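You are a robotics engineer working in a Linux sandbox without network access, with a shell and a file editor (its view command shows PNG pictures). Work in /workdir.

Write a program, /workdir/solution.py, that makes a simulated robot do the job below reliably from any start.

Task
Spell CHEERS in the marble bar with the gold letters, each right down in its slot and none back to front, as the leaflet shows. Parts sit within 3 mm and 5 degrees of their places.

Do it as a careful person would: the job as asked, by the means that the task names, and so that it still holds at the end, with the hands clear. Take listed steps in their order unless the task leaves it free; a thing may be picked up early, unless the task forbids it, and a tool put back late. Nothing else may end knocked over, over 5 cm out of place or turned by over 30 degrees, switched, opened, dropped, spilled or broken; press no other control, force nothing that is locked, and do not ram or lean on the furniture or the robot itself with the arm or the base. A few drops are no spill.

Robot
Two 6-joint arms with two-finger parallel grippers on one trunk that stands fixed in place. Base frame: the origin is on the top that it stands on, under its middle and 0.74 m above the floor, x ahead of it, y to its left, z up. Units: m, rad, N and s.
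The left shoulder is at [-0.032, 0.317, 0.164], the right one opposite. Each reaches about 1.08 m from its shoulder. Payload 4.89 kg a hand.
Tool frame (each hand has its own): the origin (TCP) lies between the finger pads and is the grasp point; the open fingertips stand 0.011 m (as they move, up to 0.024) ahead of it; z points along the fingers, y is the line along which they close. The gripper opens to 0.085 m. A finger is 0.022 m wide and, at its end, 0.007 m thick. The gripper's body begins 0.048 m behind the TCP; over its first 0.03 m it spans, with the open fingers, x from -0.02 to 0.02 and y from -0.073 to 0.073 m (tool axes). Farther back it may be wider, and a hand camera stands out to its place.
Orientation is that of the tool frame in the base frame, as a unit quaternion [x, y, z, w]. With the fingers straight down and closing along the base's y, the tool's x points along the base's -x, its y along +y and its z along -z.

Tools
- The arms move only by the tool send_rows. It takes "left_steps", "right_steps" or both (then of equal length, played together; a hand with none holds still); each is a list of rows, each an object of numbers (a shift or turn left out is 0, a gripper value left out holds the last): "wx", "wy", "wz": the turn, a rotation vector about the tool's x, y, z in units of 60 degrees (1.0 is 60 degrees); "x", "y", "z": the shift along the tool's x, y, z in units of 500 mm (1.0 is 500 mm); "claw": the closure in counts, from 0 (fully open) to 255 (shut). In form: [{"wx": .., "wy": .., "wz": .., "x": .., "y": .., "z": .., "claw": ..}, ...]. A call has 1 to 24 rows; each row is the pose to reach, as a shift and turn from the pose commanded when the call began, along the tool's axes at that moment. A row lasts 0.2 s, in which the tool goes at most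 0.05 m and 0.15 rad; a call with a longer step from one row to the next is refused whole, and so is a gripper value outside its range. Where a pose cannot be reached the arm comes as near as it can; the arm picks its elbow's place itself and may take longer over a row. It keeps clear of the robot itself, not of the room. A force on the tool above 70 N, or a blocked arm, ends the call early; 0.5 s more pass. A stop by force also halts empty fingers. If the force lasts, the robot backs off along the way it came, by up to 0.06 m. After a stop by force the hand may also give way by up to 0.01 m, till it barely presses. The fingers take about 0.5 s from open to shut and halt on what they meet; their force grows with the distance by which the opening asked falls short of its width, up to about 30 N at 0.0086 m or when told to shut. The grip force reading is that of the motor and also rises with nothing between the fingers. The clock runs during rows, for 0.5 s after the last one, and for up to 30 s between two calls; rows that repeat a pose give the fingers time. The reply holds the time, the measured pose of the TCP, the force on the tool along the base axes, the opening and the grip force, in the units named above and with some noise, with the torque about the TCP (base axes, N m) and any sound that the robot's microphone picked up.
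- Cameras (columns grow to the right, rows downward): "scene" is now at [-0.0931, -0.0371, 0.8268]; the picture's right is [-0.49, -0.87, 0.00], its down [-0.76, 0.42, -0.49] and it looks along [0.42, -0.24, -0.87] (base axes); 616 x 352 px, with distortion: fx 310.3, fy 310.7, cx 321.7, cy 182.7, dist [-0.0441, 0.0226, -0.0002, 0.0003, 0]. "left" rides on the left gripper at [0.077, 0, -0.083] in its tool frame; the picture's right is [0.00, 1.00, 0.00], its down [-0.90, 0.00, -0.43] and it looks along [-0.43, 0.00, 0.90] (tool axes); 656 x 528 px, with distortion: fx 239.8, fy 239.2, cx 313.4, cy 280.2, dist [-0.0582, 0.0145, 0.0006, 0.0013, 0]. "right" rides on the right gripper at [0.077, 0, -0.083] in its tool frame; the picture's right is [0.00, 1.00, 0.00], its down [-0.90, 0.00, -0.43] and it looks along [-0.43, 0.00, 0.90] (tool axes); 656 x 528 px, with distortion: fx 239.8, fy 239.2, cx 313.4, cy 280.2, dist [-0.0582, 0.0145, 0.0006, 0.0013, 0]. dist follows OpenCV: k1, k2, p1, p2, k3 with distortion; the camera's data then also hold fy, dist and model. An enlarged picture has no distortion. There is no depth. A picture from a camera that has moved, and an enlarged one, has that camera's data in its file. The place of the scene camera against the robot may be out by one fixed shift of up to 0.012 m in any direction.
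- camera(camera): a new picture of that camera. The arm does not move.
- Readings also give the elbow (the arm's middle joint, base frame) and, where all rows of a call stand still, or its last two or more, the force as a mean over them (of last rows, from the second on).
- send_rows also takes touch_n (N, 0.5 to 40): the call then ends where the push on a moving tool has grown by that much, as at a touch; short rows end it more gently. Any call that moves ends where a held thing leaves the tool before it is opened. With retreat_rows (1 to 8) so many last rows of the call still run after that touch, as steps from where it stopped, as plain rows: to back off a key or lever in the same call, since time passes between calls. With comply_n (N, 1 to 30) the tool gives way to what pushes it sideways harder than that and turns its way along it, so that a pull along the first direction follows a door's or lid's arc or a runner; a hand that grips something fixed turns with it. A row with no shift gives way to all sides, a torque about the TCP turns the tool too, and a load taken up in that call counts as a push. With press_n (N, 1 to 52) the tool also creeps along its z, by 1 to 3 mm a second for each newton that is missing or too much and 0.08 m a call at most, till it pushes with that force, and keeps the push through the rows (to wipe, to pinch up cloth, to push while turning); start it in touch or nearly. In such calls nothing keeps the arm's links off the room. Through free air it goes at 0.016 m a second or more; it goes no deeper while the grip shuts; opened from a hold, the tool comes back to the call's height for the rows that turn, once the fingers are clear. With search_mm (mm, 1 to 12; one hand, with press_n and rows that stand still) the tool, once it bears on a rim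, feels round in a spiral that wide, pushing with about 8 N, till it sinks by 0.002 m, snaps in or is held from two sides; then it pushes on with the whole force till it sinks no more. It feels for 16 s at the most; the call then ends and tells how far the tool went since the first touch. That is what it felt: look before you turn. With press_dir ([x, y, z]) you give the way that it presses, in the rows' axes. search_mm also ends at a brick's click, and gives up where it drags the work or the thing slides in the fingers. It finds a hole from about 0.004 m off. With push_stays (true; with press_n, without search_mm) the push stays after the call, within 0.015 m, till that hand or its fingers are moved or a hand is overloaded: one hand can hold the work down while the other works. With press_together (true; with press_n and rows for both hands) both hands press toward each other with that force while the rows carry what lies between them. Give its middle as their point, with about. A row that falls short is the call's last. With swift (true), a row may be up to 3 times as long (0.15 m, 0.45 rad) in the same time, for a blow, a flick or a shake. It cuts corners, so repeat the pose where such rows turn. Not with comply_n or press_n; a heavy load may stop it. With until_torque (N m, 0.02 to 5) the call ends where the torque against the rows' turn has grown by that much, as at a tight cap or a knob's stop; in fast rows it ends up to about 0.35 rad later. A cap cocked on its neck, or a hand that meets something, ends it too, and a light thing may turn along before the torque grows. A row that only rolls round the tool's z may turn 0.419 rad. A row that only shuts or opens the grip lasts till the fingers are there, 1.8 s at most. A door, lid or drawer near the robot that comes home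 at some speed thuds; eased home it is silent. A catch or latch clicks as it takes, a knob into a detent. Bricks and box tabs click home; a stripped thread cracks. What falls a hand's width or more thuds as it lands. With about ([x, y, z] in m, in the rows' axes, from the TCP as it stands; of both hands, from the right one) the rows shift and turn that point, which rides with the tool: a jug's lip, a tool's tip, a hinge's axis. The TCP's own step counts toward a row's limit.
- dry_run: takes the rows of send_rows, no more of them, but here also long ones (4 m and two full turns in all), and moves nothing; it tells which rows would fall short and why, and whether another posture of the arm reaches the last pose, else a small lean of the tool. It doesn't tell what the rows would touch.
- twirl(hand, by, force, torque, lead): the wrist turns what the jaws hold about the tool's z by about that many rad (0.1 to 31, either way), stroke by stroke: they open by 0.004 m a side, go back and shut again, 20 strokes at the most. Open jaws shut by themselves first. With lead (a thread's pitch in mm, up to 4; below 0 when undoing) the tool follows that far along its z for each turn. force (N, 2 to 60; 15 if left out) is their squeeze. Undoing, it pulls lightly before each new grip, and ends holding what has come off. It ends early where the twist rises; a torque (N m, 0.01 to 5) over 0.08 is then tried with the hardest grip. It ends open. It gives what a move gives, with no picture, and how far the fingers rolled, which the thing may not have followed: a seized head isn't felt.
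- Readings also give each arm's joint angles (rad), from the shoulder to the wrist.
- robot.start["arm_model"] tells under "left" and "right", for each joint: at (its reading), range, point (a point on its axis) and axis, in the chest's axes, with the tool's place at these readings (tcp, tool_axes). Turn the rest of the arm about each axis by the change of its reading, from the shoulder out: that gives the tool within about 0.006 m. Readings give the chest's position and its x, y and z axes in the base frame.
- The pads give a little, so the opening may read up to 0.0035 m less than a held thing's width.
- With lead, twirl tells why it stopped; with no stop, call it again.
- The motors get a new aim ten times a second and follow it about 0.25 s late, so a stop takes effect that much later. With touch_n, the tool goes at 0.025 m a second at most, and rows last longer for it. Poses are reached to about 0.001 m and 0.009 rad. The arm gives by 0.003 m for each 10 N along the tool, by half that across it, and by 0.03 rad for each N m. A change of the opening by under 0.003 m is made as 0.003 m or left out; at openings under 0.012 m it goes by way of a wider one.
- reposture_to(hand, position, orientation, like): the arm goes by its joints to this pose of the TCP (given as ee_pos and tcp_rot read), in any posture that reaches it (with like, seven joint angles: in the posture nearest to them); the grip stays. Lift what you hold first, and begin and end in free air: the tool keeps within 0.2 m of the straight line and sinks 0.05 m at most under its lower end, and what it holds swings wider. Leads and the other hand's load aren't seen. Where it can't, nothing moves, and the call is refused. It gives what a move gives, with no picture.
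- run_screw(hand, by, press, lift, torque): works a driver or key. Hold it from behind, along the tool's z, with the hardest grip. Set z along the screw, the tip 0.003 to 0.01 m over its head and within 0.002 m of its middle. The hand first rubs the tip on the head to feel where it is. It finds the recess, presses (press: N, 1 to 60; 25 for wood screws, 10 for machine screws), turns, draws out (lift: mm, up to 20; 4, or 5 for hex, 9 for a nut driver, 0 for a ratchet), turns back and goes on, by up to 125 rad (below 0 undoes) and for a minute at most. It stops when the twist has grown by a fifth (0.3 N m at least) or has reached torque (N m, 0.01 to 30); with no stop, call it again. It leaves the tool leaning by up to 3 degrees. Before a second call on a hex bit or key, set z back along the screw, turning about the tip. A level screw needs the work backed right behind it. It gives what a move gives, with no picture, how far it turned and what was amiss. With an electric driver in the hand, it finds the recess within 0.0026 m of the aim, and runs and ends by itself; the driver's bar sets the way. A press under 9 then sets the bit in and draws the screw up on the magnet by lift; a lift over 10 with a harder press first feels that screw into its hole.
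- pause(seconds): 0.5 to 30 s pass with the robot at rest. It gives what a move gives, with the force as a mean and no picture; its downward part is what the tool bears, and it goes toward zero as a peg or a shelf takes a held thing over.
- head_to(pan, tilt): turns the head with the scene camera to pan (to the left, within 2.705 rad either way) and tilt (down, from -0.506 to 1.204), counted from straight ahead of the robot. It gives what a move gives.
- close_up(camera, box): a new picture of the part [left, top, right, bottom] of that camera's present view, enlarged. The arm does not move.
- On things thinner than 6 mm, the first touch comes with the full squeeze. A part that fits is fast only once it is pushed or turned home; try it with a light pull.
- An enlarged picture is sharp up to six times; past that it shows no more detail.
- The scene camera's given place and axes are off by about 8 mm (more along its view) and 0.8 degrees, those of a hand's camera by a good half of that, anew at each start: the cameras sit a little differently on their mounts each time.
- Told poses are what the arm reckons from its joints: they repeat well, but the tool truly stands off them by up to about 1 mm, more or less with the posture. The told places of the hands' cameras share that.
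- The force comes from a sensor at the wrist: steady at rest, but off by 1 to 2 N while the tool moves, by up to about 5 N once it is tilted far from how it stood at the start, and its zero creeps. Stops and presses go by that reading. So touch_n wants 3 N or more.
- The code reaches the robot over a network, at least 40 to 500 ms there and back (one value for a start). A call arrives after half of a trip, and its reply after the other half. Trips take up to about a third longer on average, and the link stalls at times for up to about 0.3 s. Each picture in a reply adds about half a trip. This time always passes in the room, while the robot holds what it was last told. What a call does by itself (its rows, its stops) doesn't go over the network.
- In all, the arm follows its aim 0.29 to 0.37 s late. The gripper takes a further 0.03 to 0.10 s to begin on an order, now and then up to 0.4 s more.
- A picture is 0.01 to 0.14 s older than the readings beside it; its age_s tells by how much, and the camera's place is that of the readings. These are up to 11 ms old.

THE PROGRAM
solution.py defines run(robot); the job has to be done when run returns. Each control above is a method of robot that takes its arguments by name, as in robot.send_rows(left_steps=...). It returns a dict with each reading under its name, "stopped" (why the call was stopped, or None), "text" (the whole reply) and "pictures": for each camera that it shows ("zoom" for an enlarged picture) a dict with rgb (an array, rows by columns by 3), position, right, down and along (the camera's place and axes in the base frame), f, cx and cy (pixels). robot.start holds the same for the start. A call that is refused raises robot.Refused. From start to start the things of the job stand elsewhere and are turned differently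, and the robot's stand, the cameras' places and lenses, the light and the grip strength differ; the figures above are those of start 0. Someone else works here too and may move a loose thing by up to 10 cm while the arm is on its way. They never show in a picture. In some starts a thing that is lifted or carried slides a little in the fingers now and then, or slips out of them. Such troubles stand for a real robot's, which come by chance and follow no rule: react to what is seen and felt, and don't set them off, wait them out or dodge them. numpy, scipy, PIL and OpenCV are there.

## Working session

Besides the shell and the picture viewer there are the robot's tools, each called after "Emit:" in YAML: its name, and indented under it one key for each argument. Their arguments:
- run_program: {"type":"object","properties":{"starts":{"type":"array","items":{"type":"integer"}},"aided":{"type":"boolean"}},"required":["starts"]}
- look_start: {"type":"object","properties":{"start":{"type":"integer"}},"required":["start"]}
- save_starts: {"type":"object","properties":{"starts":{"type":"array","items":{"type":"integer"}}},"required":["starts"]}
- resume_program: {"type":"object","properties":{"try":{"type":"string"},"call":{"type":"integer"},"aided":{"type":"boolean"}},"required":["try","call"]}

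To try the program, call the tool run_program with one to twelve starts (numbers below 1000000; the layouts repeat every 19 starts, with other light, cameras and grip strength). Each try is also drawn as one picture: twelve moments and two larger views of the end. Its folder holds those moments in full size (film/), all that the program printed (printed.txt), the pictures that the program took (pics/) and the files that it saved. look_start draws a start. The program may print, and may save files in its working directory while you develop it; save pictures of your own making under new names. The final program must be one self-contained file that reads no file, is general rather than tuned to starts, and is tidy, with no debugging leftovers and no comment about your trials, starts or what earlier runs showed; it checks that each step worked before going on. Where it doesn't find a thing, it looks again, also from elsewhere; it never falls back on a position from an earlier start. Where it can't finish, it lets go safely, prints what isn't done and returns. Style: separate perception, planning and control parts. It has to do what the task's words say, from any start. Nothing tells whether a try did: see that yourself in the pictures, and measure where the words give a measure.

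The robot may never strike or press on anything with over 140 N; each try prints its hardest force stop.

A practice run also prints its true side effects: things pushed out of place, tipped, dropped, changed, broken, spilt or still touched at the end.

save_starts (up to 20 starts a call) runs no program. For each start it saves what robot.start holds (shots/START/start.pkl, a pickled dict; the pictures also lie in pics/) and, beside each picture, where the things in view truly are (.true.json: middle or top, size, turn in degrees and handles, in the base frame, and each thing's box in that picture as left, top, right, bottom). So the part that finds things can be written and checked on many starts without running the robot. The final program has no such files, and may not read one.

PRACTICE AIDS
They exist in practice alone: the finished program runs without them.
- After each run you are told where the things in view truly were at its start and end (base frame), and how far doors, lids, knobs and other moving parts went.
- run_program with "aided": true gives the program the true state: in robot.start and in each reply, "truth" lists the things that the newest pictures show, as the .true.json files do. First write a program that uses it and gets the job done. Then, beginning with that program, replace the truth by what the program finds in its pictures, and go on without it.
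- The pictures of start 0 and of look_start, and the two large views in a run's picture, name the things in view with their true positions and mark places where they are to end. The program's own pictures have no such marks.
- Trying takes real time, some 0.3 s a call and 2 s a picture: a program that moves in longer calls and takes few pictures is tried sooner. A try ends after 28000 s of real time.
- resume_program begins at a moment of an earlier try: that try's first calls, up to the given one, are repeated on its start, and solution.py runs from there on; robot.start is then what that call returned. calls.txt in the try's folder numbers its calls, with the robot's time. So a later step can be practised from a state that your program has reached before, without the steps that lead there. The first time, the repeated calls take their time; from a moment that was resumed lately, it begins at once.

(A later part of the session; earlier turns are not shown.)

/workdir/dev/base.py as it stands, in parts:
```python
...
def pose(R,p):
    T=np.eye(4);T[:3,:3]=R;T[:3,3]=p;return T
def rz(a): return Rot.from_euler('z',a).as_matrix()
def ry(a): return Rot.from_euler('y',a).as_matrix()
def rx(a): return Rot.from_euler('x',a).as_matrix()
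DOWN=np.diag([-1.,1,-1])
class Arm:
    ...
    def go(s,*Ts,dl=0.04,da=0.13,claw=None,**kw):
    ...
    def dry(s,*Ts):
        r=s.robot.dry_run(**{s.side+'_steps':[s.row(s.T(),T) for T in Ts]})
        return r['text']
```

```bash
cd /workdir; sed 's/left hand would fall short: //; s/no clear posture reaches the last pose from here/NCP/; s/the arm would meet the other arm/OTHER/' runs/004_start12/printed.txt | cut -c1-150 | head -50; ls runs/004_start12/pics/*.png; python3 -c "
import cv2,numpy as np,glob
fs=sorted(glob.glob('runs/004_start12/pics/*.png'))[3:]
ims=[cv2.resize(cv2.imread(f),(656,528)) for f in fs]
while len(ims)%3: ims.append(ims[0]*0)
cv2.imwrite('m1.png',np.vstack([np.hstack(ims[r*3:r*3+3]) for r in range(len(ims)//3)]))
"
```

```text
[[-0.2082  0.9781 -0.0013 -0.3213]
 [ 0.9781  0.2082 -0.0016 -0.6434]
 [-0.0013 -0.0016 -1.      0.3494]
 [ 0.      0.      0.      1.    ]] [-2.92  -0.168  0.     1.717  1.552  1.569 -1.56 ]
[ 0.2498 -0.1005  0.2001] [0.977 0.169 0.    1.768 1.937 1.571 0.976]
[ 0.2507 -0.2508  0.2001] [1.1   0.501 0.    1.312 1.813 1.571 1.1  ]
[ 0.2501 -0.381   0.2005] [1.175 0.855 0.    0.714 1.567 1.569 1.173]
[1.079 0.337 0.    1.293 1.628 1.571 2.649]
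0 0.22 -0.42 row 2, 3 (row 2: OTHER; short by 0.006 m and 0.0 rad; another posture of the arm reaches the last pose)
0 0.22 -0.47 row 1, 2, 3 (row 1: joint 3 at its end (1 is at the shoulder); short by 0.014 m and 0.0 rad; NCP; it does with the tool turned by [-0.262
0 0.22 -0.52 row 1, 2, 3 (row 1: joint 3 at its end (1 is at the shoulder); short by 0.069 m and 0.0 rad; NCP)
0 0.2 -0.42 row 2, 3 (row 2: OTHER; short by 0.036 m and 0.0 rad; NCP; it does with the tool turned by [-0.367, 0.367, 0.0] rad about the base axes)
0 0.2 -0.47 row 1, 2, 3 (row 1: joint 3 at its end (1 is at the shoulder); short by 0.014 m and 0.0 rad; NCP; it does with the tool turned by [-0.367,
0 0.2 -0.52 row 1, 2, 3 (row 1: joint 3 at its end (1 is at the shoulder); short by 0.069 m and 0.0 rad; NCP)
0 0.18 -0.42 row 2, 3 (row 2: OTHER; short by 0.053 m and 0.0 rad; NCP)
0 0.18 -0.47 row 1, 2, 3 (row 1: joint 3 at its end (1 is at the shoulder); short by 0.014 m and 0.0 rad; NCP)
0 0.18 -0.52 row 1, 2, 3 (row 1: joint 3 at its end (1 is at the shoulder); short by 0.069 m and 0.0 rad; NCP)
0 0.17 -0.42 row 2, 3 (row 2: OTHER; short by 0.06 m and 0.0 rad; NCP)
0 0.17 -0.47 row 1, 2, 3 (row 1: joint 3 at its end (1 is at the shoulder); short by 0.014 m and 0.0 rad; NCP)
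0 0.17 -0.52 row 1, 2, 3 (row 1: joint 3 at its end (1 is at the shoulder); short by 0.069 m and 0.0 rad; NCP)
0 0.16 -0.42 row 2, 3 (row 2: OTHER; short by 0.067 m and 0.0 rad; NCP)
0 0.16 -0.47 row 1, 2, 3 (row 1: joint 3 at its end (1 is at the shoulder); short by 0.014 m and 0.0 rad; NCP)
0 0.16 -0.52 row 1, 2, 3 (row 1: joint 3 at its end (1 is at the shoulder); short by 0.069 m and 0.0 rad; NCP)
20 0.22 -0.42 every row is in reach
20 0.22 -0.47 row 2 (row 2: OTHER; short by 0.008 m and 0.0 rad; another posture of the arm reaches the last pose)
20 0.22 -0.52 row 2, 3 (row 2: OTHER; short by 0.055 m and 0.0 rad; NCP; it does with the tool turned by [-0.192, 0.175, -0.07] rad about the base axe
20 0.2 -0.42 row 2, 3 (row 2: OTHER; short by 0.029 m and 0.0 rad; NCP; it does with the tool turned by [-0.367, 0.349, -0.122] rad about the base axe
20 0.2 -0.47 row 2, 3 (row 2: OTHER; short by 0.04 m and 0.0 rad; NCP; it does with the tool turned by [-0.367, 0.349, -0.122] rad about the base axes
20 0.2 -0.52 row 2, 3 (row 2: OTHER; short by 0.07 m and 0.0 rad; NCP; it does with the tool turned by [-0.367, 0.349, -0.122] rad about the base axes
20 0.18 -0.42 row 2, 3 (row 2: OTHER; short by 0.047 m and 0.0 rad; NCP)
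20 0.18 -0.47 row 2, 3 (row 2: OTHER; short by 0.059 m and 0.0 rad; NCP)
20 0.18 -0.52 row 2, 3 (row 2: OTHER; short by 0.083 m and 0.0 rad; NCP)
20 0.17 -0.42 row 2, 3 (row 2: OTHER; short by 0.055 m and 0.0 rad; NCP)
20 0.17 -0.47 row 2, 3 (row 2: OTHER; short by 0.068 m and 0.0 rad; NCP)
20 0.17 -0.52 row 2, 3 (row 2: OTHER; short by 0.089 m and 0.0 rad; NCP)
20 0.16 -0.42 row 2, 3 (row 2: OTHER; short by 0.061 m and 0.0 rad; NCP)
20 0.16 -0.47 row 2, 3 (row 2: OTHER; short by 0.075 m and 0.0 rad; NCP)
20 0.16 -0.52 row 2, 3 (row 2: OTHER; short by 0.096 m and 0.0 rad; NCP)
35 0.22 -0.42 every row is in reach
35 0.22 -0.47 row 2 (row 2: OTHER; short by 0.008 m and 0.0 rad; another posture of the arm reaches the last pose)
35 0.22 -0.52 row 2, 3 (row 2: OTHER; short by 0.043 m and 0.0 rad; NCP; it does with the tool turned by [-0.262, 0.0, 0.0] rad about the base axes)
35 0.2 -0.42 row 2, 3 (row 2: OTHER; short by 0.025 m and 0.0 rad; NCP; it does with the tool turned by [0.0, 0.209, -0.157] rad about the base axes)
35 0.2 -0.47 row 2, 3 (row 2: OTHER; short by 0.042 m and 0.0 rad; NCP; it does with the tool turned by [-0.367, 0.297, -0.209] rad about the base axe
35 0.2 -0.52 row 2, 3 (row 2: OTHER; short by 0.059 m and 0.0 rad; NCP; it does with the tool turned by [-0.367, 0.297, -0.209] rad about the base axe
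35 0.18 -0.42 row 2, 3 (row 2: OTHER; short by 0.043 m and 0.0 rad; NCP)
35 0.18 -0.47 row 2, 3 (row 2: OTHER; short by 0.061 m and 0.0 rad; NCP)
35 0.18 -0.52 row 2, 3 (row 2: OTHER; short by 0.078 m and 0.0 rad; NCP)
35 0.17 -0.42 row 2, 3 (row 2: OTHER; short by 0.051 m and 0.0 rad; NCP)
35 0.17 -0.47 row 2, 3 (row 2: OTHER; short by 0.069 m and 0.0 rad; NCP)
35 0.17 -0.52 row 2, 3 (row 2: OTHER; short by 0.088 m and 0.0 rad; NCP)
runs/004_start12/pics/000_left.png
runs/004_start12/pics/000_right.png
runs/004_start12/pics/000_scene.png
runs/004_start12/pics/004_scene.png
runs/004_start12/pics/007_left.png
runs/004_start12/pics/012_left.png
runs/004_start12/pics/017_left.png
runs/004_start12/pics/021_left.png
runs/004_start12/pics/022_zoom.png
runs/004_start12/pics/023_zoom.png
runs/004_start12/pics/024_zoom.png
runs/004_start12/pics/025_scene.png
```

View /workdir/m1.png

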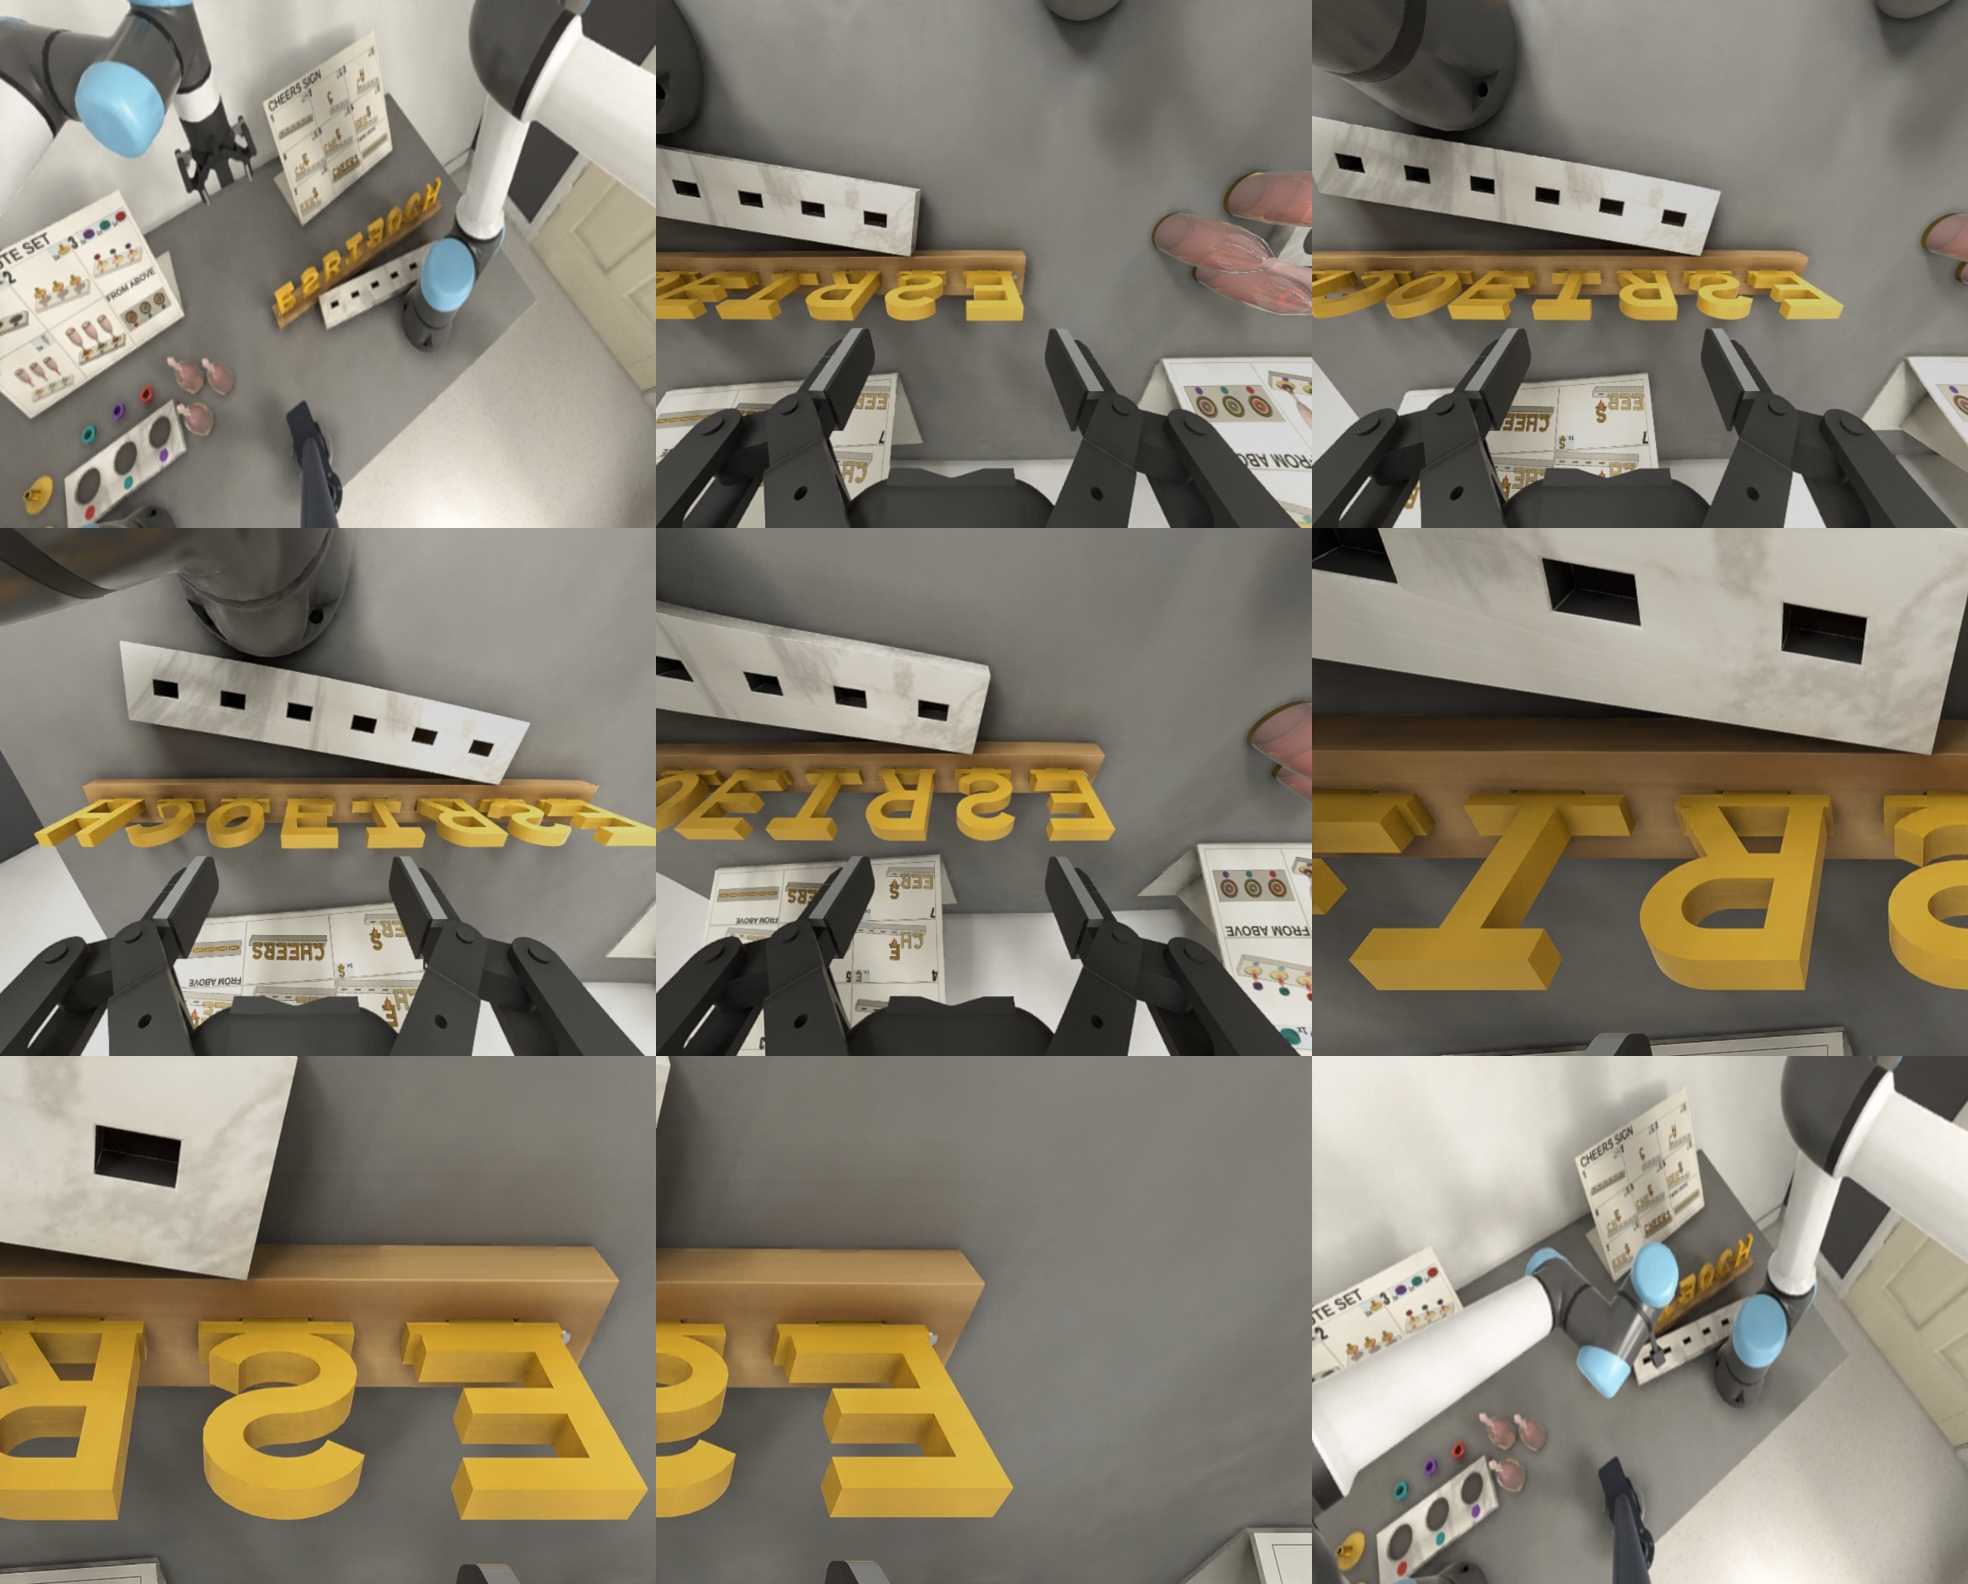

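```bash
cd /workdir; cat > dev/cam.py <<'E'
import numpy as np, cv2, json
class Cam:
    def __init__(s,p):
        s.p=np.array(p['position'],float);R=np.array([p['right'],p['down'],p['along']],float)
        u,_,vt=np.linalg.svd(R);s.R=u@vt
        s.K=np.array([[p['f'],0,p['cx']],[0,p.get('fy',p['f']),p['cy']],[0,0,1.]]);s.D=np.array(p.get('dist',[0]*5),float)
        s.rgb=p.get('rgb')
    @staticmethod
    def load(f):
        f=f.replace('.png','');p=json.load(open(f+'.json'));p['rgb']=cv2.imread(f+'.png')[:,:,::-1].copy();return Cam(p)
    def proj(s,P):
        P=np.asarray(P,float);X=(P-s.p)@s.R.T
        x=X[...,0]/X[...,2];y=X[...,1]/X[...,2];k1,k2,p1,p2,k3=s.D;r2=x*x+y*y;g=1+k1*r2+k2*r2*r2+k3*r2**3
        return np.stack([s.K[0,0]*(x*g+2*p1*x*y+p2*(r2+2*x*x))+s.K[0,2],s.K[1,1]*(y*g+p1*(r2+2*y*y)+2*p2*x*y)+s.K[1,2]],-1)
    def ray(s,uv):
        n=cv2.undistortPoints(np.asarray(uv,float).reshape(-1,1,2),s.K,s.D).reshape(-1,2)
        return np.c_[n,np.ones(len(n))]@s.R
    def hit(s,uv,axis,val):
        d=s.ray(uv);return s.p+d*((val-s.p[axis])/d[:,axis])[:,None]
    def rect(s,o,u,v,w,h,res):
        a,b=np.meshgrid(np.arange(int(w/res))*res,np.arange(int(h/res))*res)
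        uv=s.proj(np.array(o)+a[...,None]*np.array(u)+b[...,None]*np.array(v)).astype(np.float32)
        return cv2.remap(s.rgb,uv[...,0],uv[...,1],cv2.INTER_CUBIC)
E
cat > dev/x2.py <<'E'
def run(robot):
    L=Arm(robot,'left');R=Arm(robot,'right')
    T=R.T();c=np.array([.06,-.42,0])
    def arc(q,rad,z): return pose(rz(q+np.pi/2)@DOWN,c+rz(q)@[rad,.139,0]+[0,0,z])
    R.go(*[arc(q,.42,.35) for q in np.linspace(-1.56,-2.93,8)])
    def shot(boxes=()):
        robot.camera(camera='left')
        for b in boxes: robot.close_up(camera='left',box=b)
    # frontal views of the letters
    for y in (-0.10,-0.25,-0.38):
        L.go(pose(DOWN,[.25,L.T()[1,3],.3]),pose(ry(-.6)@DOWN,[.25,y,.25]),pose(ry(-.6)@DOWN,[.235,y,.13]))
        shot([[180,150,450,370]])
        L.go(pose(ry(-.3)@DOWN,[.25,y,.3]))
    # top view of slots
    L.go(pose(ry(.45)@DOWN,[.2,-.2,.25]),pose(ry(.45)@DOWN,[.17,-.2,.10]))
    shot([[250,220,380,340],[180,150,450,370]])
    L.go(pose(DOWN,[.2,-.2,.3]),pose(rz(np.pi/2)@DOWN,[.24,-.2,.3]),claw=200)
    shot()
    print(L.r['left_gripper_width'])
    for yaw in (90,):
     for tilt in (0,25,45):
      for y in (-.3,-.36,-.42,-.47,-.52):
            x=.17
            Rm=rx(-np.radians(tilt))@rz(np.radians(yaw))@DOWN
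            print(yaw,tilt,x,y,L.dry(pose(Rm,[.28,y,.09]),pose(Rm,[x,y,.09]))[26:110])
    robot.close_up(camera='scene',box=[130,30,330,230])
E
cat dev/base.py dev/x2.py > solution.py
```

```text
(no output)
```

Emit:
run_program:
  starts: [16]

```text
start 16: the program ran to its end; ended at 46 s after 36 calls; force stops 0; side effects: none; picture: runs/005_start16/film.png
truly, at the start (base frame, m): marble bar middle [0.185, -0.313, 0.014], turned -89.0 degrees; c-shaped letter middle [0.29, -0.48, 0.054], turned -90.0 degrees; h-shaped letter middle [0.29, -0.556, 0.055], turned -90.0 degrees; e-shaped letter middle [0.29, -0.024, 0.055], turned -90.0 degrees; e-shaped letter middle [0.29, -0.328, 0.055], turned 90.0 degrees; r-shaped letter middle [0.29, -0.176, 0.055], turned -90.0 degrees; s-shaped letter middle [0.29, -0.1, 0.054], turned 90.0 degrees; t-shaped letter middle [0.29, -0.252, 0.055], turned -90.0 degrees; flute bowl middle [0.24, 0.202, 0.076], turned -90.0 degrees; flute bowl middle [0.285, 0.274, 0.076], turned -90.0 degrees
truly, at the end (base frame, m): marble bar middle [0.185, -0.313, 0.014], turned -89.0 degrees; c-shaped letter middle [0.29, -0.48, 0.054], turned -90.0 degrees; h-shaped letter middle [0.29, -0.556, 0.055], turned -90.0 degrees; e-shaped letter middle [0.29, -0.024, 0.055], turned -90.0 degrees; e-shaped letter middle [0.29, -0.328, 0.055], turned 90.0 degrees; r-shaped letter middle [0.29, -0.176, 0.055], turned -90.0 degrees; s-shaped letter middle [0.29, -0.1, 0.054], turned 90.0 degrees; t-shaped letter middle [0.29, -0.252, 0.055], turned -90.0 degrees; o-shaped letter middle [0.29, -0.404, 0.054], turned -90.0 degrees; sign leaflet middle [0.584, -0.396, 0.133], turned -96.0 degrees
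   left None ['left hand out of reach, approached as far as the arm can: row 10 (row 10: the arm would meet the other arm; short by 0.014 m and 0.0 rad)']
   left None ['left hand out of reach, approached as far as the arm can: row 2 (row 2: the arm would meet the other arm; short by 0.02 m and 0.07 rad)']
0.0181
90 0 0.17 -0.3 
90 0 0.17 -0.36 : row 2 (row 2: the arm would meet the other arm; short by 0.017 m and 0.0 rad; no c
90 0 0.17 -0.42 : row 2 (row 2: the arm would meet the other arm; short by 0.04 m and 0.0 rad; no cl
90 0 0.17 -0.47 : row 1, 2 (row 1: joint 3 at its end (1 is at the shoulder); short by 0.009 m and 0
90 0 0.17 -0.52 : row 1, 2 (row 1: joint 3 at its end (1 is at the shoulder); short by 0.078 m and 0
90 25 0.17 -0.3 
90 25 0.17 -0.36 
90 25 0.17 -0.42 : row 2 (row 2: the arm would meet the other arm; short by 0.035 m and 0.0 rad; no c
90 25 0.17 -0.47 : row 2 (row 2: the arm would meet the other arm; short by 0.04 m and 0.0 rad; no cl
90 25 0.17 -0.52 : row 2 (row 2: the arm would meet the other arm; short by 0.049 m and 0.0 rad; no c
90 45 0.17 -0.3 
90 45 0.17 -0.36 
90 45 0.17 -0.42 : row 2 (row 2: the arm would meet the robot's body; short by 0.024 m and 0.0 rad; n
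90 45 0.17 -0.47 : row 2 (row 2: the arm would meet the other arm; short by 0.038 m and 0.0 rad; no c
90 45 0.17 -0.52 : row 2 (row 2: the arm would meet the other arm; short by 0.028 m and 0.0 rad; no c
```

```bash
cd /workdir; cat > dev/mont.py <<'E'
import cv2,numpy as np,sys
def mont(ims,n=3,out='/workdir/m1.png',size=None):
    ims=[cv2.imread(f) if isinstance(f,str) else f for f in ims]
    if size: ims=[cv2.resize(i,size,interpolation=cv2.INTER_AREA) for i in ims]
    h=max(i.shape[0] for i in ims);w=max(i.shape[1] for i in ims)
    ims=[cv2.copyMakeBorder(i if i.ndim==3 else cv2.cvtColor(i,cv2.COLOR_GRAY2BGR),0,h-i.shape[0]+2,0,w-i.shape[1]+2,0) for i in ims]
    while len(ims)%n: ims.append(ims[0]*0)
    cv2.imwrite(out,np.vstack([np.hstack(ims[r*n:r*n+n]) for r in range(len(ims)//n)]))
if __name__=='__main__':
    s=float(sys.argv[2]);mont(sys.argv[3:],int(sys.argv[1]),size=(int(656*s),int(528*s)))
E
ls runs/005_start16/pics/*.png | tail -n +4 | xargs; python3 dev/mont.py 4 0.72 $(ls runs/005_start16/pics/*.png | tail -n +4)
```

```text
runs/005_start16/pics/005_left.png runs/005_start16/pics/006_zoom.png runs/005_start16/pics/010_left.png runs/005_start16/pics/011_zoom.png runs/005_start16/pics/015_left.png runs/005_start16/pics/016_zoom.png runs/005_start16/pics/020_left.png runs/005_start16/pics/021_zoom.png runs/005_start16/pics/022_zoom.png runs/005_start16/pics/026_left.png runs/005_start16/pics/043_zoom.png
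```

View /workdir/m1.png

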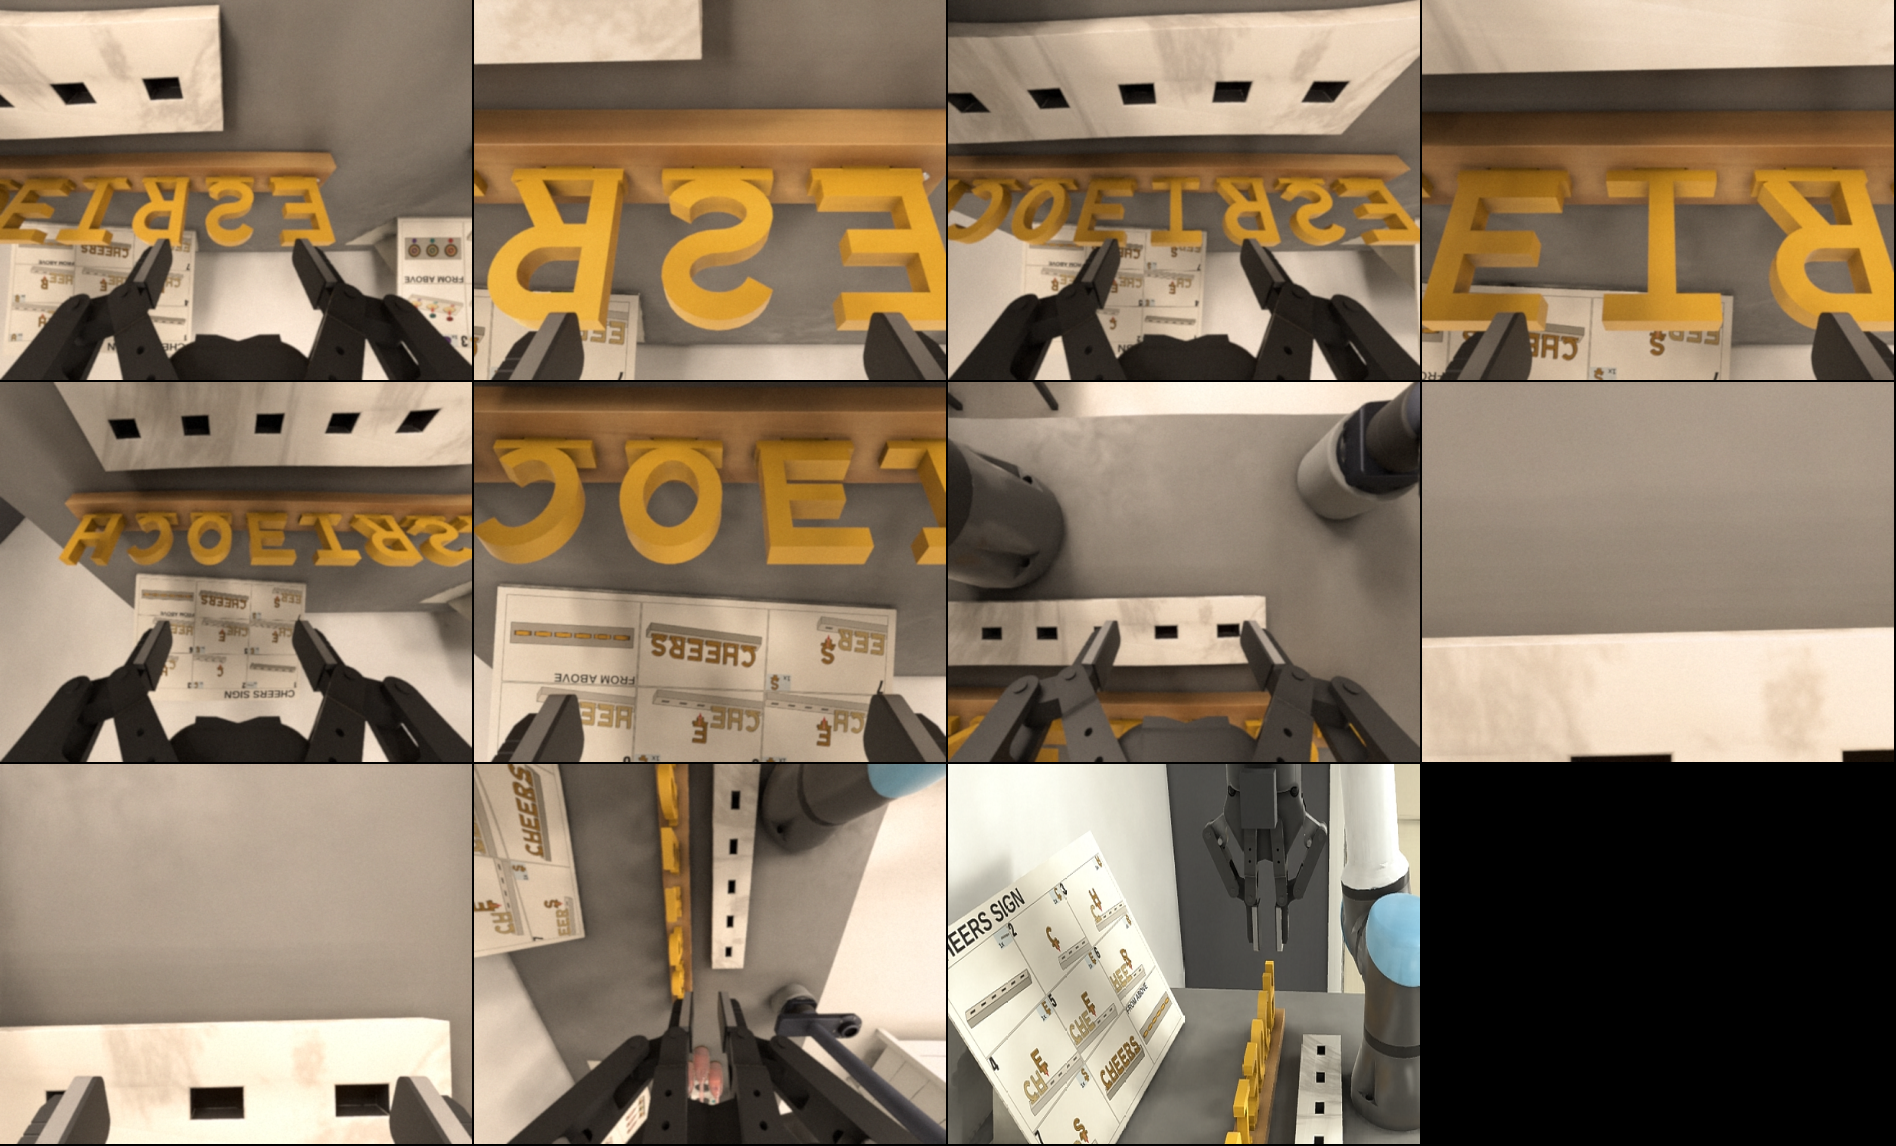

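```bash
cd /workdir; python3 -c "
import sys;sys.path.insert(0,'dev')
from cam import *
from mont import mont
def grid(im,res,step=0.01):
    im=im[:,:,::-1].copy()
    o=im.copy()
    for k in np.arange(0,max(im.shape),step/res):
        k=int(round(k));cv2.line(o,(k,0),(k,5000),(255,0,0),1);cv2.line(o,(0,k),(5000,k),(255,0,0),1)
    return cv2.addWeighted(im,.75,o,.25,0)
P='runs/005_start16/pics/'
a=grid(Cam.load(P+'006_zoom').rect([.283,0.0,.11],[0,-1,0],[0,0,-1],.22,.12,.00025),.00025)
b=grid(Cam.load(P+'011_zoom').rect([.283,-0.14,.11],[0,-1,0],[0,0,-1],.22,.12,.00025),.00025)
c=grid(Cam.load(P+'022_zoom').rect([.26,-0.09,.028],[0,-1,0],[-1,0,0],.22,.12,.00025),.00025)
d=grid(Cam.load('runs/004_start12/pics/017_left').rect([.33,-0.14,.028],[0,-1,0],[-1,0,0],.44,.24,.0005),.0005)
mont([a,b,c,d],2)
"
```

```text
(no output)
```

View /workdir/m1.png

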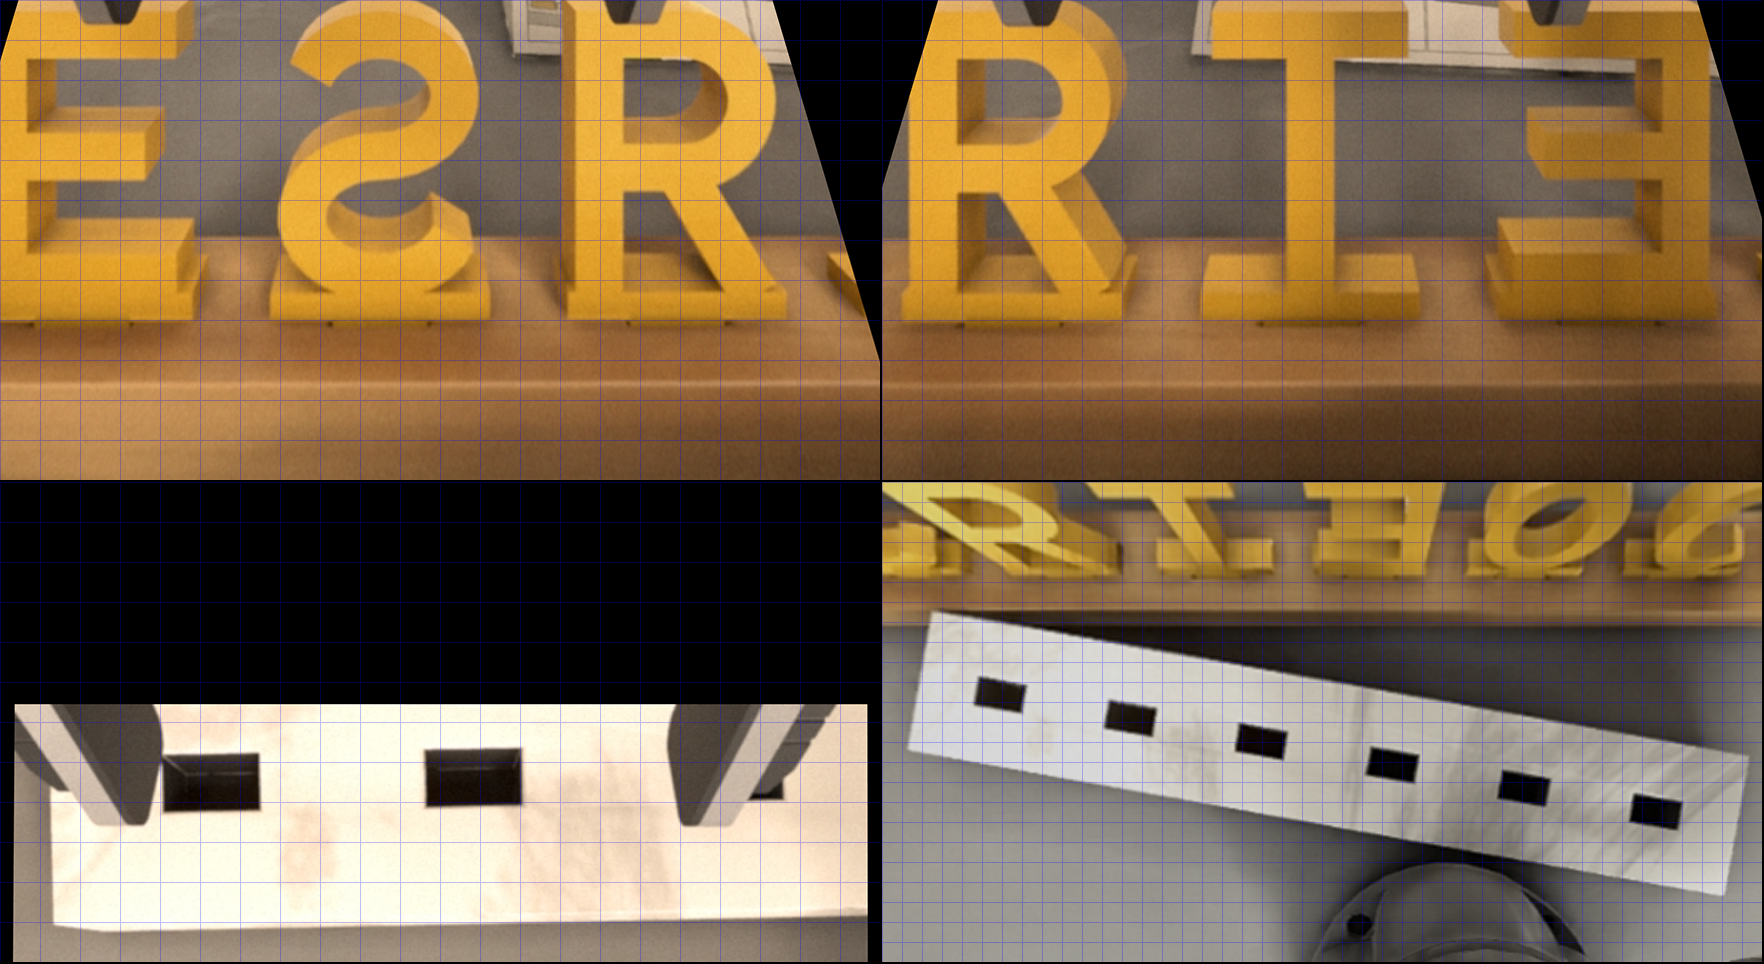

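```bash
cd /workdir
cat > dev/x3.py <<'E'
def run(robot):
    L=Arm(robot,'left');R=Arm(robot,'right')
    T=R.T();c=np.array([.06,-.42,0])
    def arc(q,rad,z): return pose(rz(q+np.pi/2)@DOWN,c+rz(q)@[rad,.139,0]+[0,0,z])
    R.go(*[arc(q,.42,.35) for q in np.linspace(-1.56,-2.93,8)])
    def tr(name,r): return [t for t in r['truth'] if t['name'].startswith(name)]
    def st(tag):
        r=L.r;print(tag,r['clock'],r['left_ee_pos'],r['left_wrist_force'],r['left_ft_torque'],r['left_gripper_width'],r['left_grasp_force'])
    def hold(claw=None,n=3):
        L.r=robot.send_rows(left_steps=[{'claw':claw} if claw is not None else {'x':0}]*n)
    def shot():
        r=robot.camera(camera='left');print([(t['name'][:3],t['centre'],t['yaw'],t['tilt']) for t in r['truth'] if t['name'][:3] in('mar','r-s')]);return r
    b=tr('marble',robot.start)[0];a=np.radians(b['yaw']);u=np.array([np.cos(a),np.sin(a),0]);C=np.array(b['centre'])*[1,1,0]
    G=rz(a+np.pi)@DOWN
    p=C-u*.13
    L.go(pose(DOWN,[.25,-.1,.3]),pose(G,p+[0,0,.2]));shot()
    L.go(pose(G,p+[0,0,.06]));shot()
    L.go(pose(G,p+[0,0,.024]),dl=.01);st('down')
    hold(255,4);st('grip');shot()
    for k in range(4):
        L.go(pose(G,p+[0,0.05*(k+1),.024]),dl=.008);st('slide')
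    shot()
    hold(0,4);st('open')
    L.go(pose(G,p+[0,.2,.2]))
    r=shot();b=tr('marble',r)[0];a=np.radians(b['yaw']);u=np.array([np.cos(a),np.sin(a),0]);C=np.array(b['centre'])*[1,1,0]
    G0=rz(np.pi/2)@DOWN;G=rz(a+np.pi)@DOWN
    l=np.array([.29,-.176,0])
    L.go(pose(G0,l+[0,0,.2]),claw=150);shot()
    L.go(pose(G0,l+[0,0,.085]),dl=.02);st('at');shot()
    hold(255,4);st('grip');shot()
    L.go(pose(G0,l+[0,0,.12]),dl=.005);st('lift');shot()
    L.go(pose(G0,l+[0,0,.2]));hold();st('up');shot()
    s=C+u*(4-2.5)*.066
    L.go(pose(G,s+[0,0,.2]),pose(G,s+[0,0,.115]));hold();st('over');shot()
    robot.close_up(camera='left',box=[230,230,400,400])
    robot.close_up(camera='scene',box=[230,130,400,330])
    L.go(pose(G,s+[0,0,.083]),dl=.003,touch_n=5);st('in');shot();print(L.r['text'])
    hold();st('rest')
    L.r=robot.send_rows(left_steps=[{'x':0}]*3,press_n=12,search_mm=4);st('search');print(L.r['text'])
    shot()
    hold(150,3)
    L.go(pose(G,s+[0,0,.2]));shot()
    robot.close_up(camera='scene',box=[230,130,400,330])
E
cat dev/base.py dev/x3.py > solution.py
```

```text
(no output)
```

Emit:
run_program:
  starts: [16]
  aided: true

```text
start 16: the program ran to its end; ended at 86 s after 42 calls; force stops 0; side effects: none; picture: runs/006_start16/film.png
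truly, at the start (base frame, m): marble bar middle [0.185, -0.313, 0.014], turned -89.0 degrees; c-shaped letter middle [0.29, -0.48, 0.054], turned -90.0 degrees; h-shaped letter middle [0.29, -0.556, 0.055], turned -90.0 degrees; e-shaped letter middle [0.29, -0.024, 0.055], turned -90.0 degrees; e-shaped letter middle [0.29, -0.328, 0.055], turned 90.0 degrees; r-shaped letter middle [0.29, -0.176, 0.055], turned -90.0 degrees; s-shaped letter middle [0.29, -0.1, 0.054], turned 90.0 degrees; t-shaped letter middle [0.29, -0.252, 0.055], turned -90.0 degrees; flute bowl middle [0.24, 0.202, 0.076], turned -90.0 degrees; flute bowl middle [0.285, 0.274, 0.076], turned -90.0 degrees
truly, at the end (base frame, m): marble bar middle [0.184, -0.12, 0.014], turned -89.0 degrees; c-shaped letter middle [0.29, -0.48, 0.054], turned -90.0 degrees; h-shaped letter middle [0.29, -0.556, 0.055], turned -90.0 degrees; e-shaped letter middle [0.29, -0.024, 0.055], turned -90.0 degrees; e-shaped letter middle [0.29, -0.328, 0.055], turned 90.0 degrees; r-shaped letter middle [0.186, -0.218, 0.059], turned -89.0 degrees; s-shaped letter middle [0.29, -0.1, 0.054], turned 90.0 degrees; t-shaped letter middle [0.29, -0.252, 0.055], turned -90.0 degrees; o-shaped letter middle [0.29, -0.404, 0.054], turned -90.0 degrees; sign leaflet middle [0.584, -0.396, 0.133], turned -96.0 degrees; flute bowl middle [0.24, 0.202, 0.076], turned -90.0 degrees
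commanded pose now lies on the row's line, as far along as the tool got"]
in 59.7 [0.1869, -0.2219, 0.1213] [1.0, -3.6, 1.3] [-0.23, 0.0, 0.01] 0.014 34.7
[('mar', [0.185, -0.12, 0.014], -89.0, 0), ('r-s', [0.187, -0.216, 0.062], -89.0, 4)]
clock: 59.7
left_ee_pos: [0.1869, -0.2219, 0.1213]
left_tcp_rot: [0.713, -0.701, 0.005, 0.003]
left_wrist_force: [1.0, -3.6, 1.3]
left_ft_torque: [-0.23, 0.0, 0.01]
left_gripper_width: 0.014
left_grasp_force: 34.7
left_joint angles: [1.168, 0.464, 0.0, 1.59, 2.068, 1.567, 2.756]
left_elbow: [0.1278, 0.242, 0.5439]
right_ee_pos: [-0.3215, -0.644, 0.3503]
right_tcp_rot: [0.627, 0.779, 0.0, -0.001]
right_wrist_force: [0.4, -0.2, 0.3]
right_ft_torque: [0.03, 0.03, 0.01]
right_gripper_width: 0.0853
right_grasp_force: 0.0
right_joint angles: [-2.916, -0.166, 0.0, 1.714, 1.548, 1.573, -1.56]
right_elbow: [0.1301, -0.4111, 0.5832]
left joints allow a turn about the tool's z of: [5.76, -0.175]
chest position: [-0.0001, -0.0001, 0.1641]
chest axes: [[1.0, 0.0, 0.0], [0.0, 1.0, 0.0], [0.0, 0.0, 1.0]]
stopped in row 3 (left hand): the force on the tool changed by as much as was asked; the commanded pose now lies on the row's line, as far along as the tool got
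rest 62.1 [0.1868, -0.2218, 0.1213] [1.1, -7.2, -0.5] [-0.21, -0.07, 0.04] 0.014 34.5
search 79.8 [0.1818, -0.2269, 0.117] [6.8, -5.9, 6.0] [-0.24, -0.38, -0.01] 0.0144 34.2
clock: 79.8
left_ee_pos: [0.1818, -0.2269, 0.117]
left_tcp_rot: [0.715, -0.699, 0.001, -0.009]
left_wrist_force: [6.8, -5.9, 6.0]
left_mean force: [0.75, -2.81, 7.52]
left_ft_torque: [-0.24, -0.38, -0.01]
left_gripper_width: 0.0144
left_grasp_force: 34.2
left_joint angles: [1.185, 0.487, 0.0, 1.562, 2.042, 1.588, 2.779]
left_elbow: [0.1281, 0.2332, 0.5401]
right_ee_pos: [-0.3215, -0.644, 0.3503]
right_tcp_rot: [0.627, 0.779, 0.0, -0.001]
right_wrist_force: [0.5, -0.2, 0.1]
right_mean force: [0.39, -0.22, 0.16]
right_ft_torque: [0.02, 0.05, 0.0]
right_gripper_width: 0.0853
right_grasp_force: 0.0
right_joint angles: [-2.916, -0.166, 0.0, 1.714, 1.548, 1.573, -1.56]
right_elbow: [0.1301, -0.4111, 0.5832]
left joints allow a turn about the tool's z of: [5.76, -0.175]
the left tool went since the first touch: [-0.0049, -0.0052, -0.0041]
chest position: [-0.0001, -0.0001, 0.1641]
chest axes: [[1.0, 0.0, 0.0], [0.0, 1.0, 0.0], [0.0, 0.0, 1.0]]
[('mar', [0.184, -0.12, 0.014], -89.0, 0), ('r-s', [0.184, -0.218, 0.059], -89.0, 3)]
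[('mar', [0.184, -0.12, 0.014], -89.0, 0), ('r-s', [0.186, -0.218, 0.059], -89.0, 0)]
```

```bash
cd /workdir; head -32 runs/006_start16/printed.txt | cut -c1-250; ls runs/006_start16/pics/*.png | tail -n +4 | xargs -n1 basename | xargs; python3 dev/mont.py 5 0.58 $(ls runs/006_start16/pics/*.png | tail -n +5)
```

```text
[('mar', [0.185, -0.313, 0.014], -89.0, 0), ('r-s', [0.29, -0.176, 0.055], -90.0, 0)]
[('mar', [0.185, -0.313, 0.014], -89.0, 0), ('r-s', [0.29, -0.176, 0.055], -90.0, 0)]
down 16.7 [0.1825, -0.1831, 0.0244] [0.0, 0.0, 0.7] [0.02, -0.01, 0.01] 0.0853 0.1
grip 18.8 [0.1819, -0.1828, 0.0241] [-4.3, 0.9, -0.2] [0.1, -0.44, -0.04] 0.07 34.8
[('mar', [0.185, -0.312, 0.014], -89.0, 0), ('r-s', [0.29, -0.176, 0.055], -90.0, 0)]
slide 22.0 [0.1834, -0.135, 0.0235] [-0.6, -6.8, -0.2] [-0.08, -0.34, 0.04] 0.07 35.2
slide 24.5 [0.1822, -0.0831, 0.0235] [-0.4, -6.6, -0.2] [0.19, -0.5, 0.09] 0.07 34.0
slide 27.0 [0.1828, -0.0324, 0.0238] [-1.6, -4.7, -0.6] [0.3, 0.15, 0.22] 0.07 34.6
slide 29.6 [0.1824, 0.0171, 0.024] [0.7, -5.5, -2.0] [-0.35, 0.08, 0.1] 0.07 34.9
[('mar', [0.185, -0.12, 0.014], -89.0, 0), ('r-s', [0.29, -0.176, 0.055], -90.0, 0)]
open 33.2 [0.1818, 0.0181, 0.0238] [0.9, -0.5, 0.0] [0.07, 0.11, 0.02] 0.0853 0.0
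[('mar', [0.185, -0.12, 0.014], -89.0, 0), ('r-s', [0.29, -0.176, 0.055], -90.0, 0)]
[('mar', [0.185, -0.12, 0.014], -89.0, 0), ('r-s', [0.29, -0.176, 0.055], -90.0, 0)]
at 41.4 [0.2896, -0.1759, 0.0851] [0.4, -0.1, 0.3] [0.04, 0.04, 0.02] 0.0356 0.0
[('mar', [0.185, -0.12, 0.014], -89.0, 0), ('r-s', [0.29, -0.176, 0.055], -90.0, 0)]
grip 44.1 [0.2895, -0.1758, 0.0854] [0.2, 0.3, 0.9] [-0.02, 0.04, 0.01] 0.014 34.6
[('mar', [0.185, -0.12, 0.014], -89.0, 0), ('r-s', [0.289, -0.176, 0.055], -90.0, 0)]
lift 47.3 [0.2905, -0.1755, 0.1198] [0.0, 0.2, -1.2] [-0.03, -0.02, -0.01] 0.014 34.9
[('mar', [0.185, -0.12, 0.014], -89.0, 0), ('r-s', [0.29, -0.171, 0.059], -90.0, 7)]
up 51.5 [0.2901, -0.1765, 0.2004] [0.3, -0.1, -1.2] [0.0, 0.02, -0.01] 0.014 34.8
[('mar', [0.185, -0.12, 0.014], -89.0, 0), ('r-s', [0.29, -0.172, 0.14], -90.0, 6)]
over 56.1 [0.1869, -0.2213, 0.1224] [0.1, -3.4, 17.4] [0.1, 0.07, 0.11] 0.014 34.6
[('mar', [0.185, -0.12, 0.014], -89.0, 0), ('r-s', [0.187, -0.216, 0.063], -89.0, 4)]
   left stopped in row 3 (left hand): the force on the tool changed by as much as was asked; the commanded pose now lies on the row's line, as far along as the tool got ["stopped in row 3 (left hand): the force on the tool changed by as much as was a
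in 59.7 [0.1869, -0.2219, 0.1213] [1.0, -3.6, 1.3] [-0.23, 0.0, 0.01] 0.014 34.7
[('mar', [0.185, -0.12, 0.014], -89.0, 0), ('r-s', [0.187, -0.216, 0.062], -89.0, 4)]
clock: 59.7
left_ee_pos: [0.1869, -0.2219, 0.1213]
left_tcp_rot: [0.713, -0.701, 0.005, 0.003]
left_wrist_force: [1.0, -3.6, 1.3]
left_ft_torque: [-0.23, 0.0, 0.01]
left_gripper_width: 0.014
005_left.png 008_left.png 011_left.png 019_left.png 023_left.png 025_left.png 028_left.png 030_left.png 033_left.png 036_left.png 040_left.png 041_zoom.png 042_zoom.png 045_left.png 049_left.png 052_left.png 054_zoom.png
```

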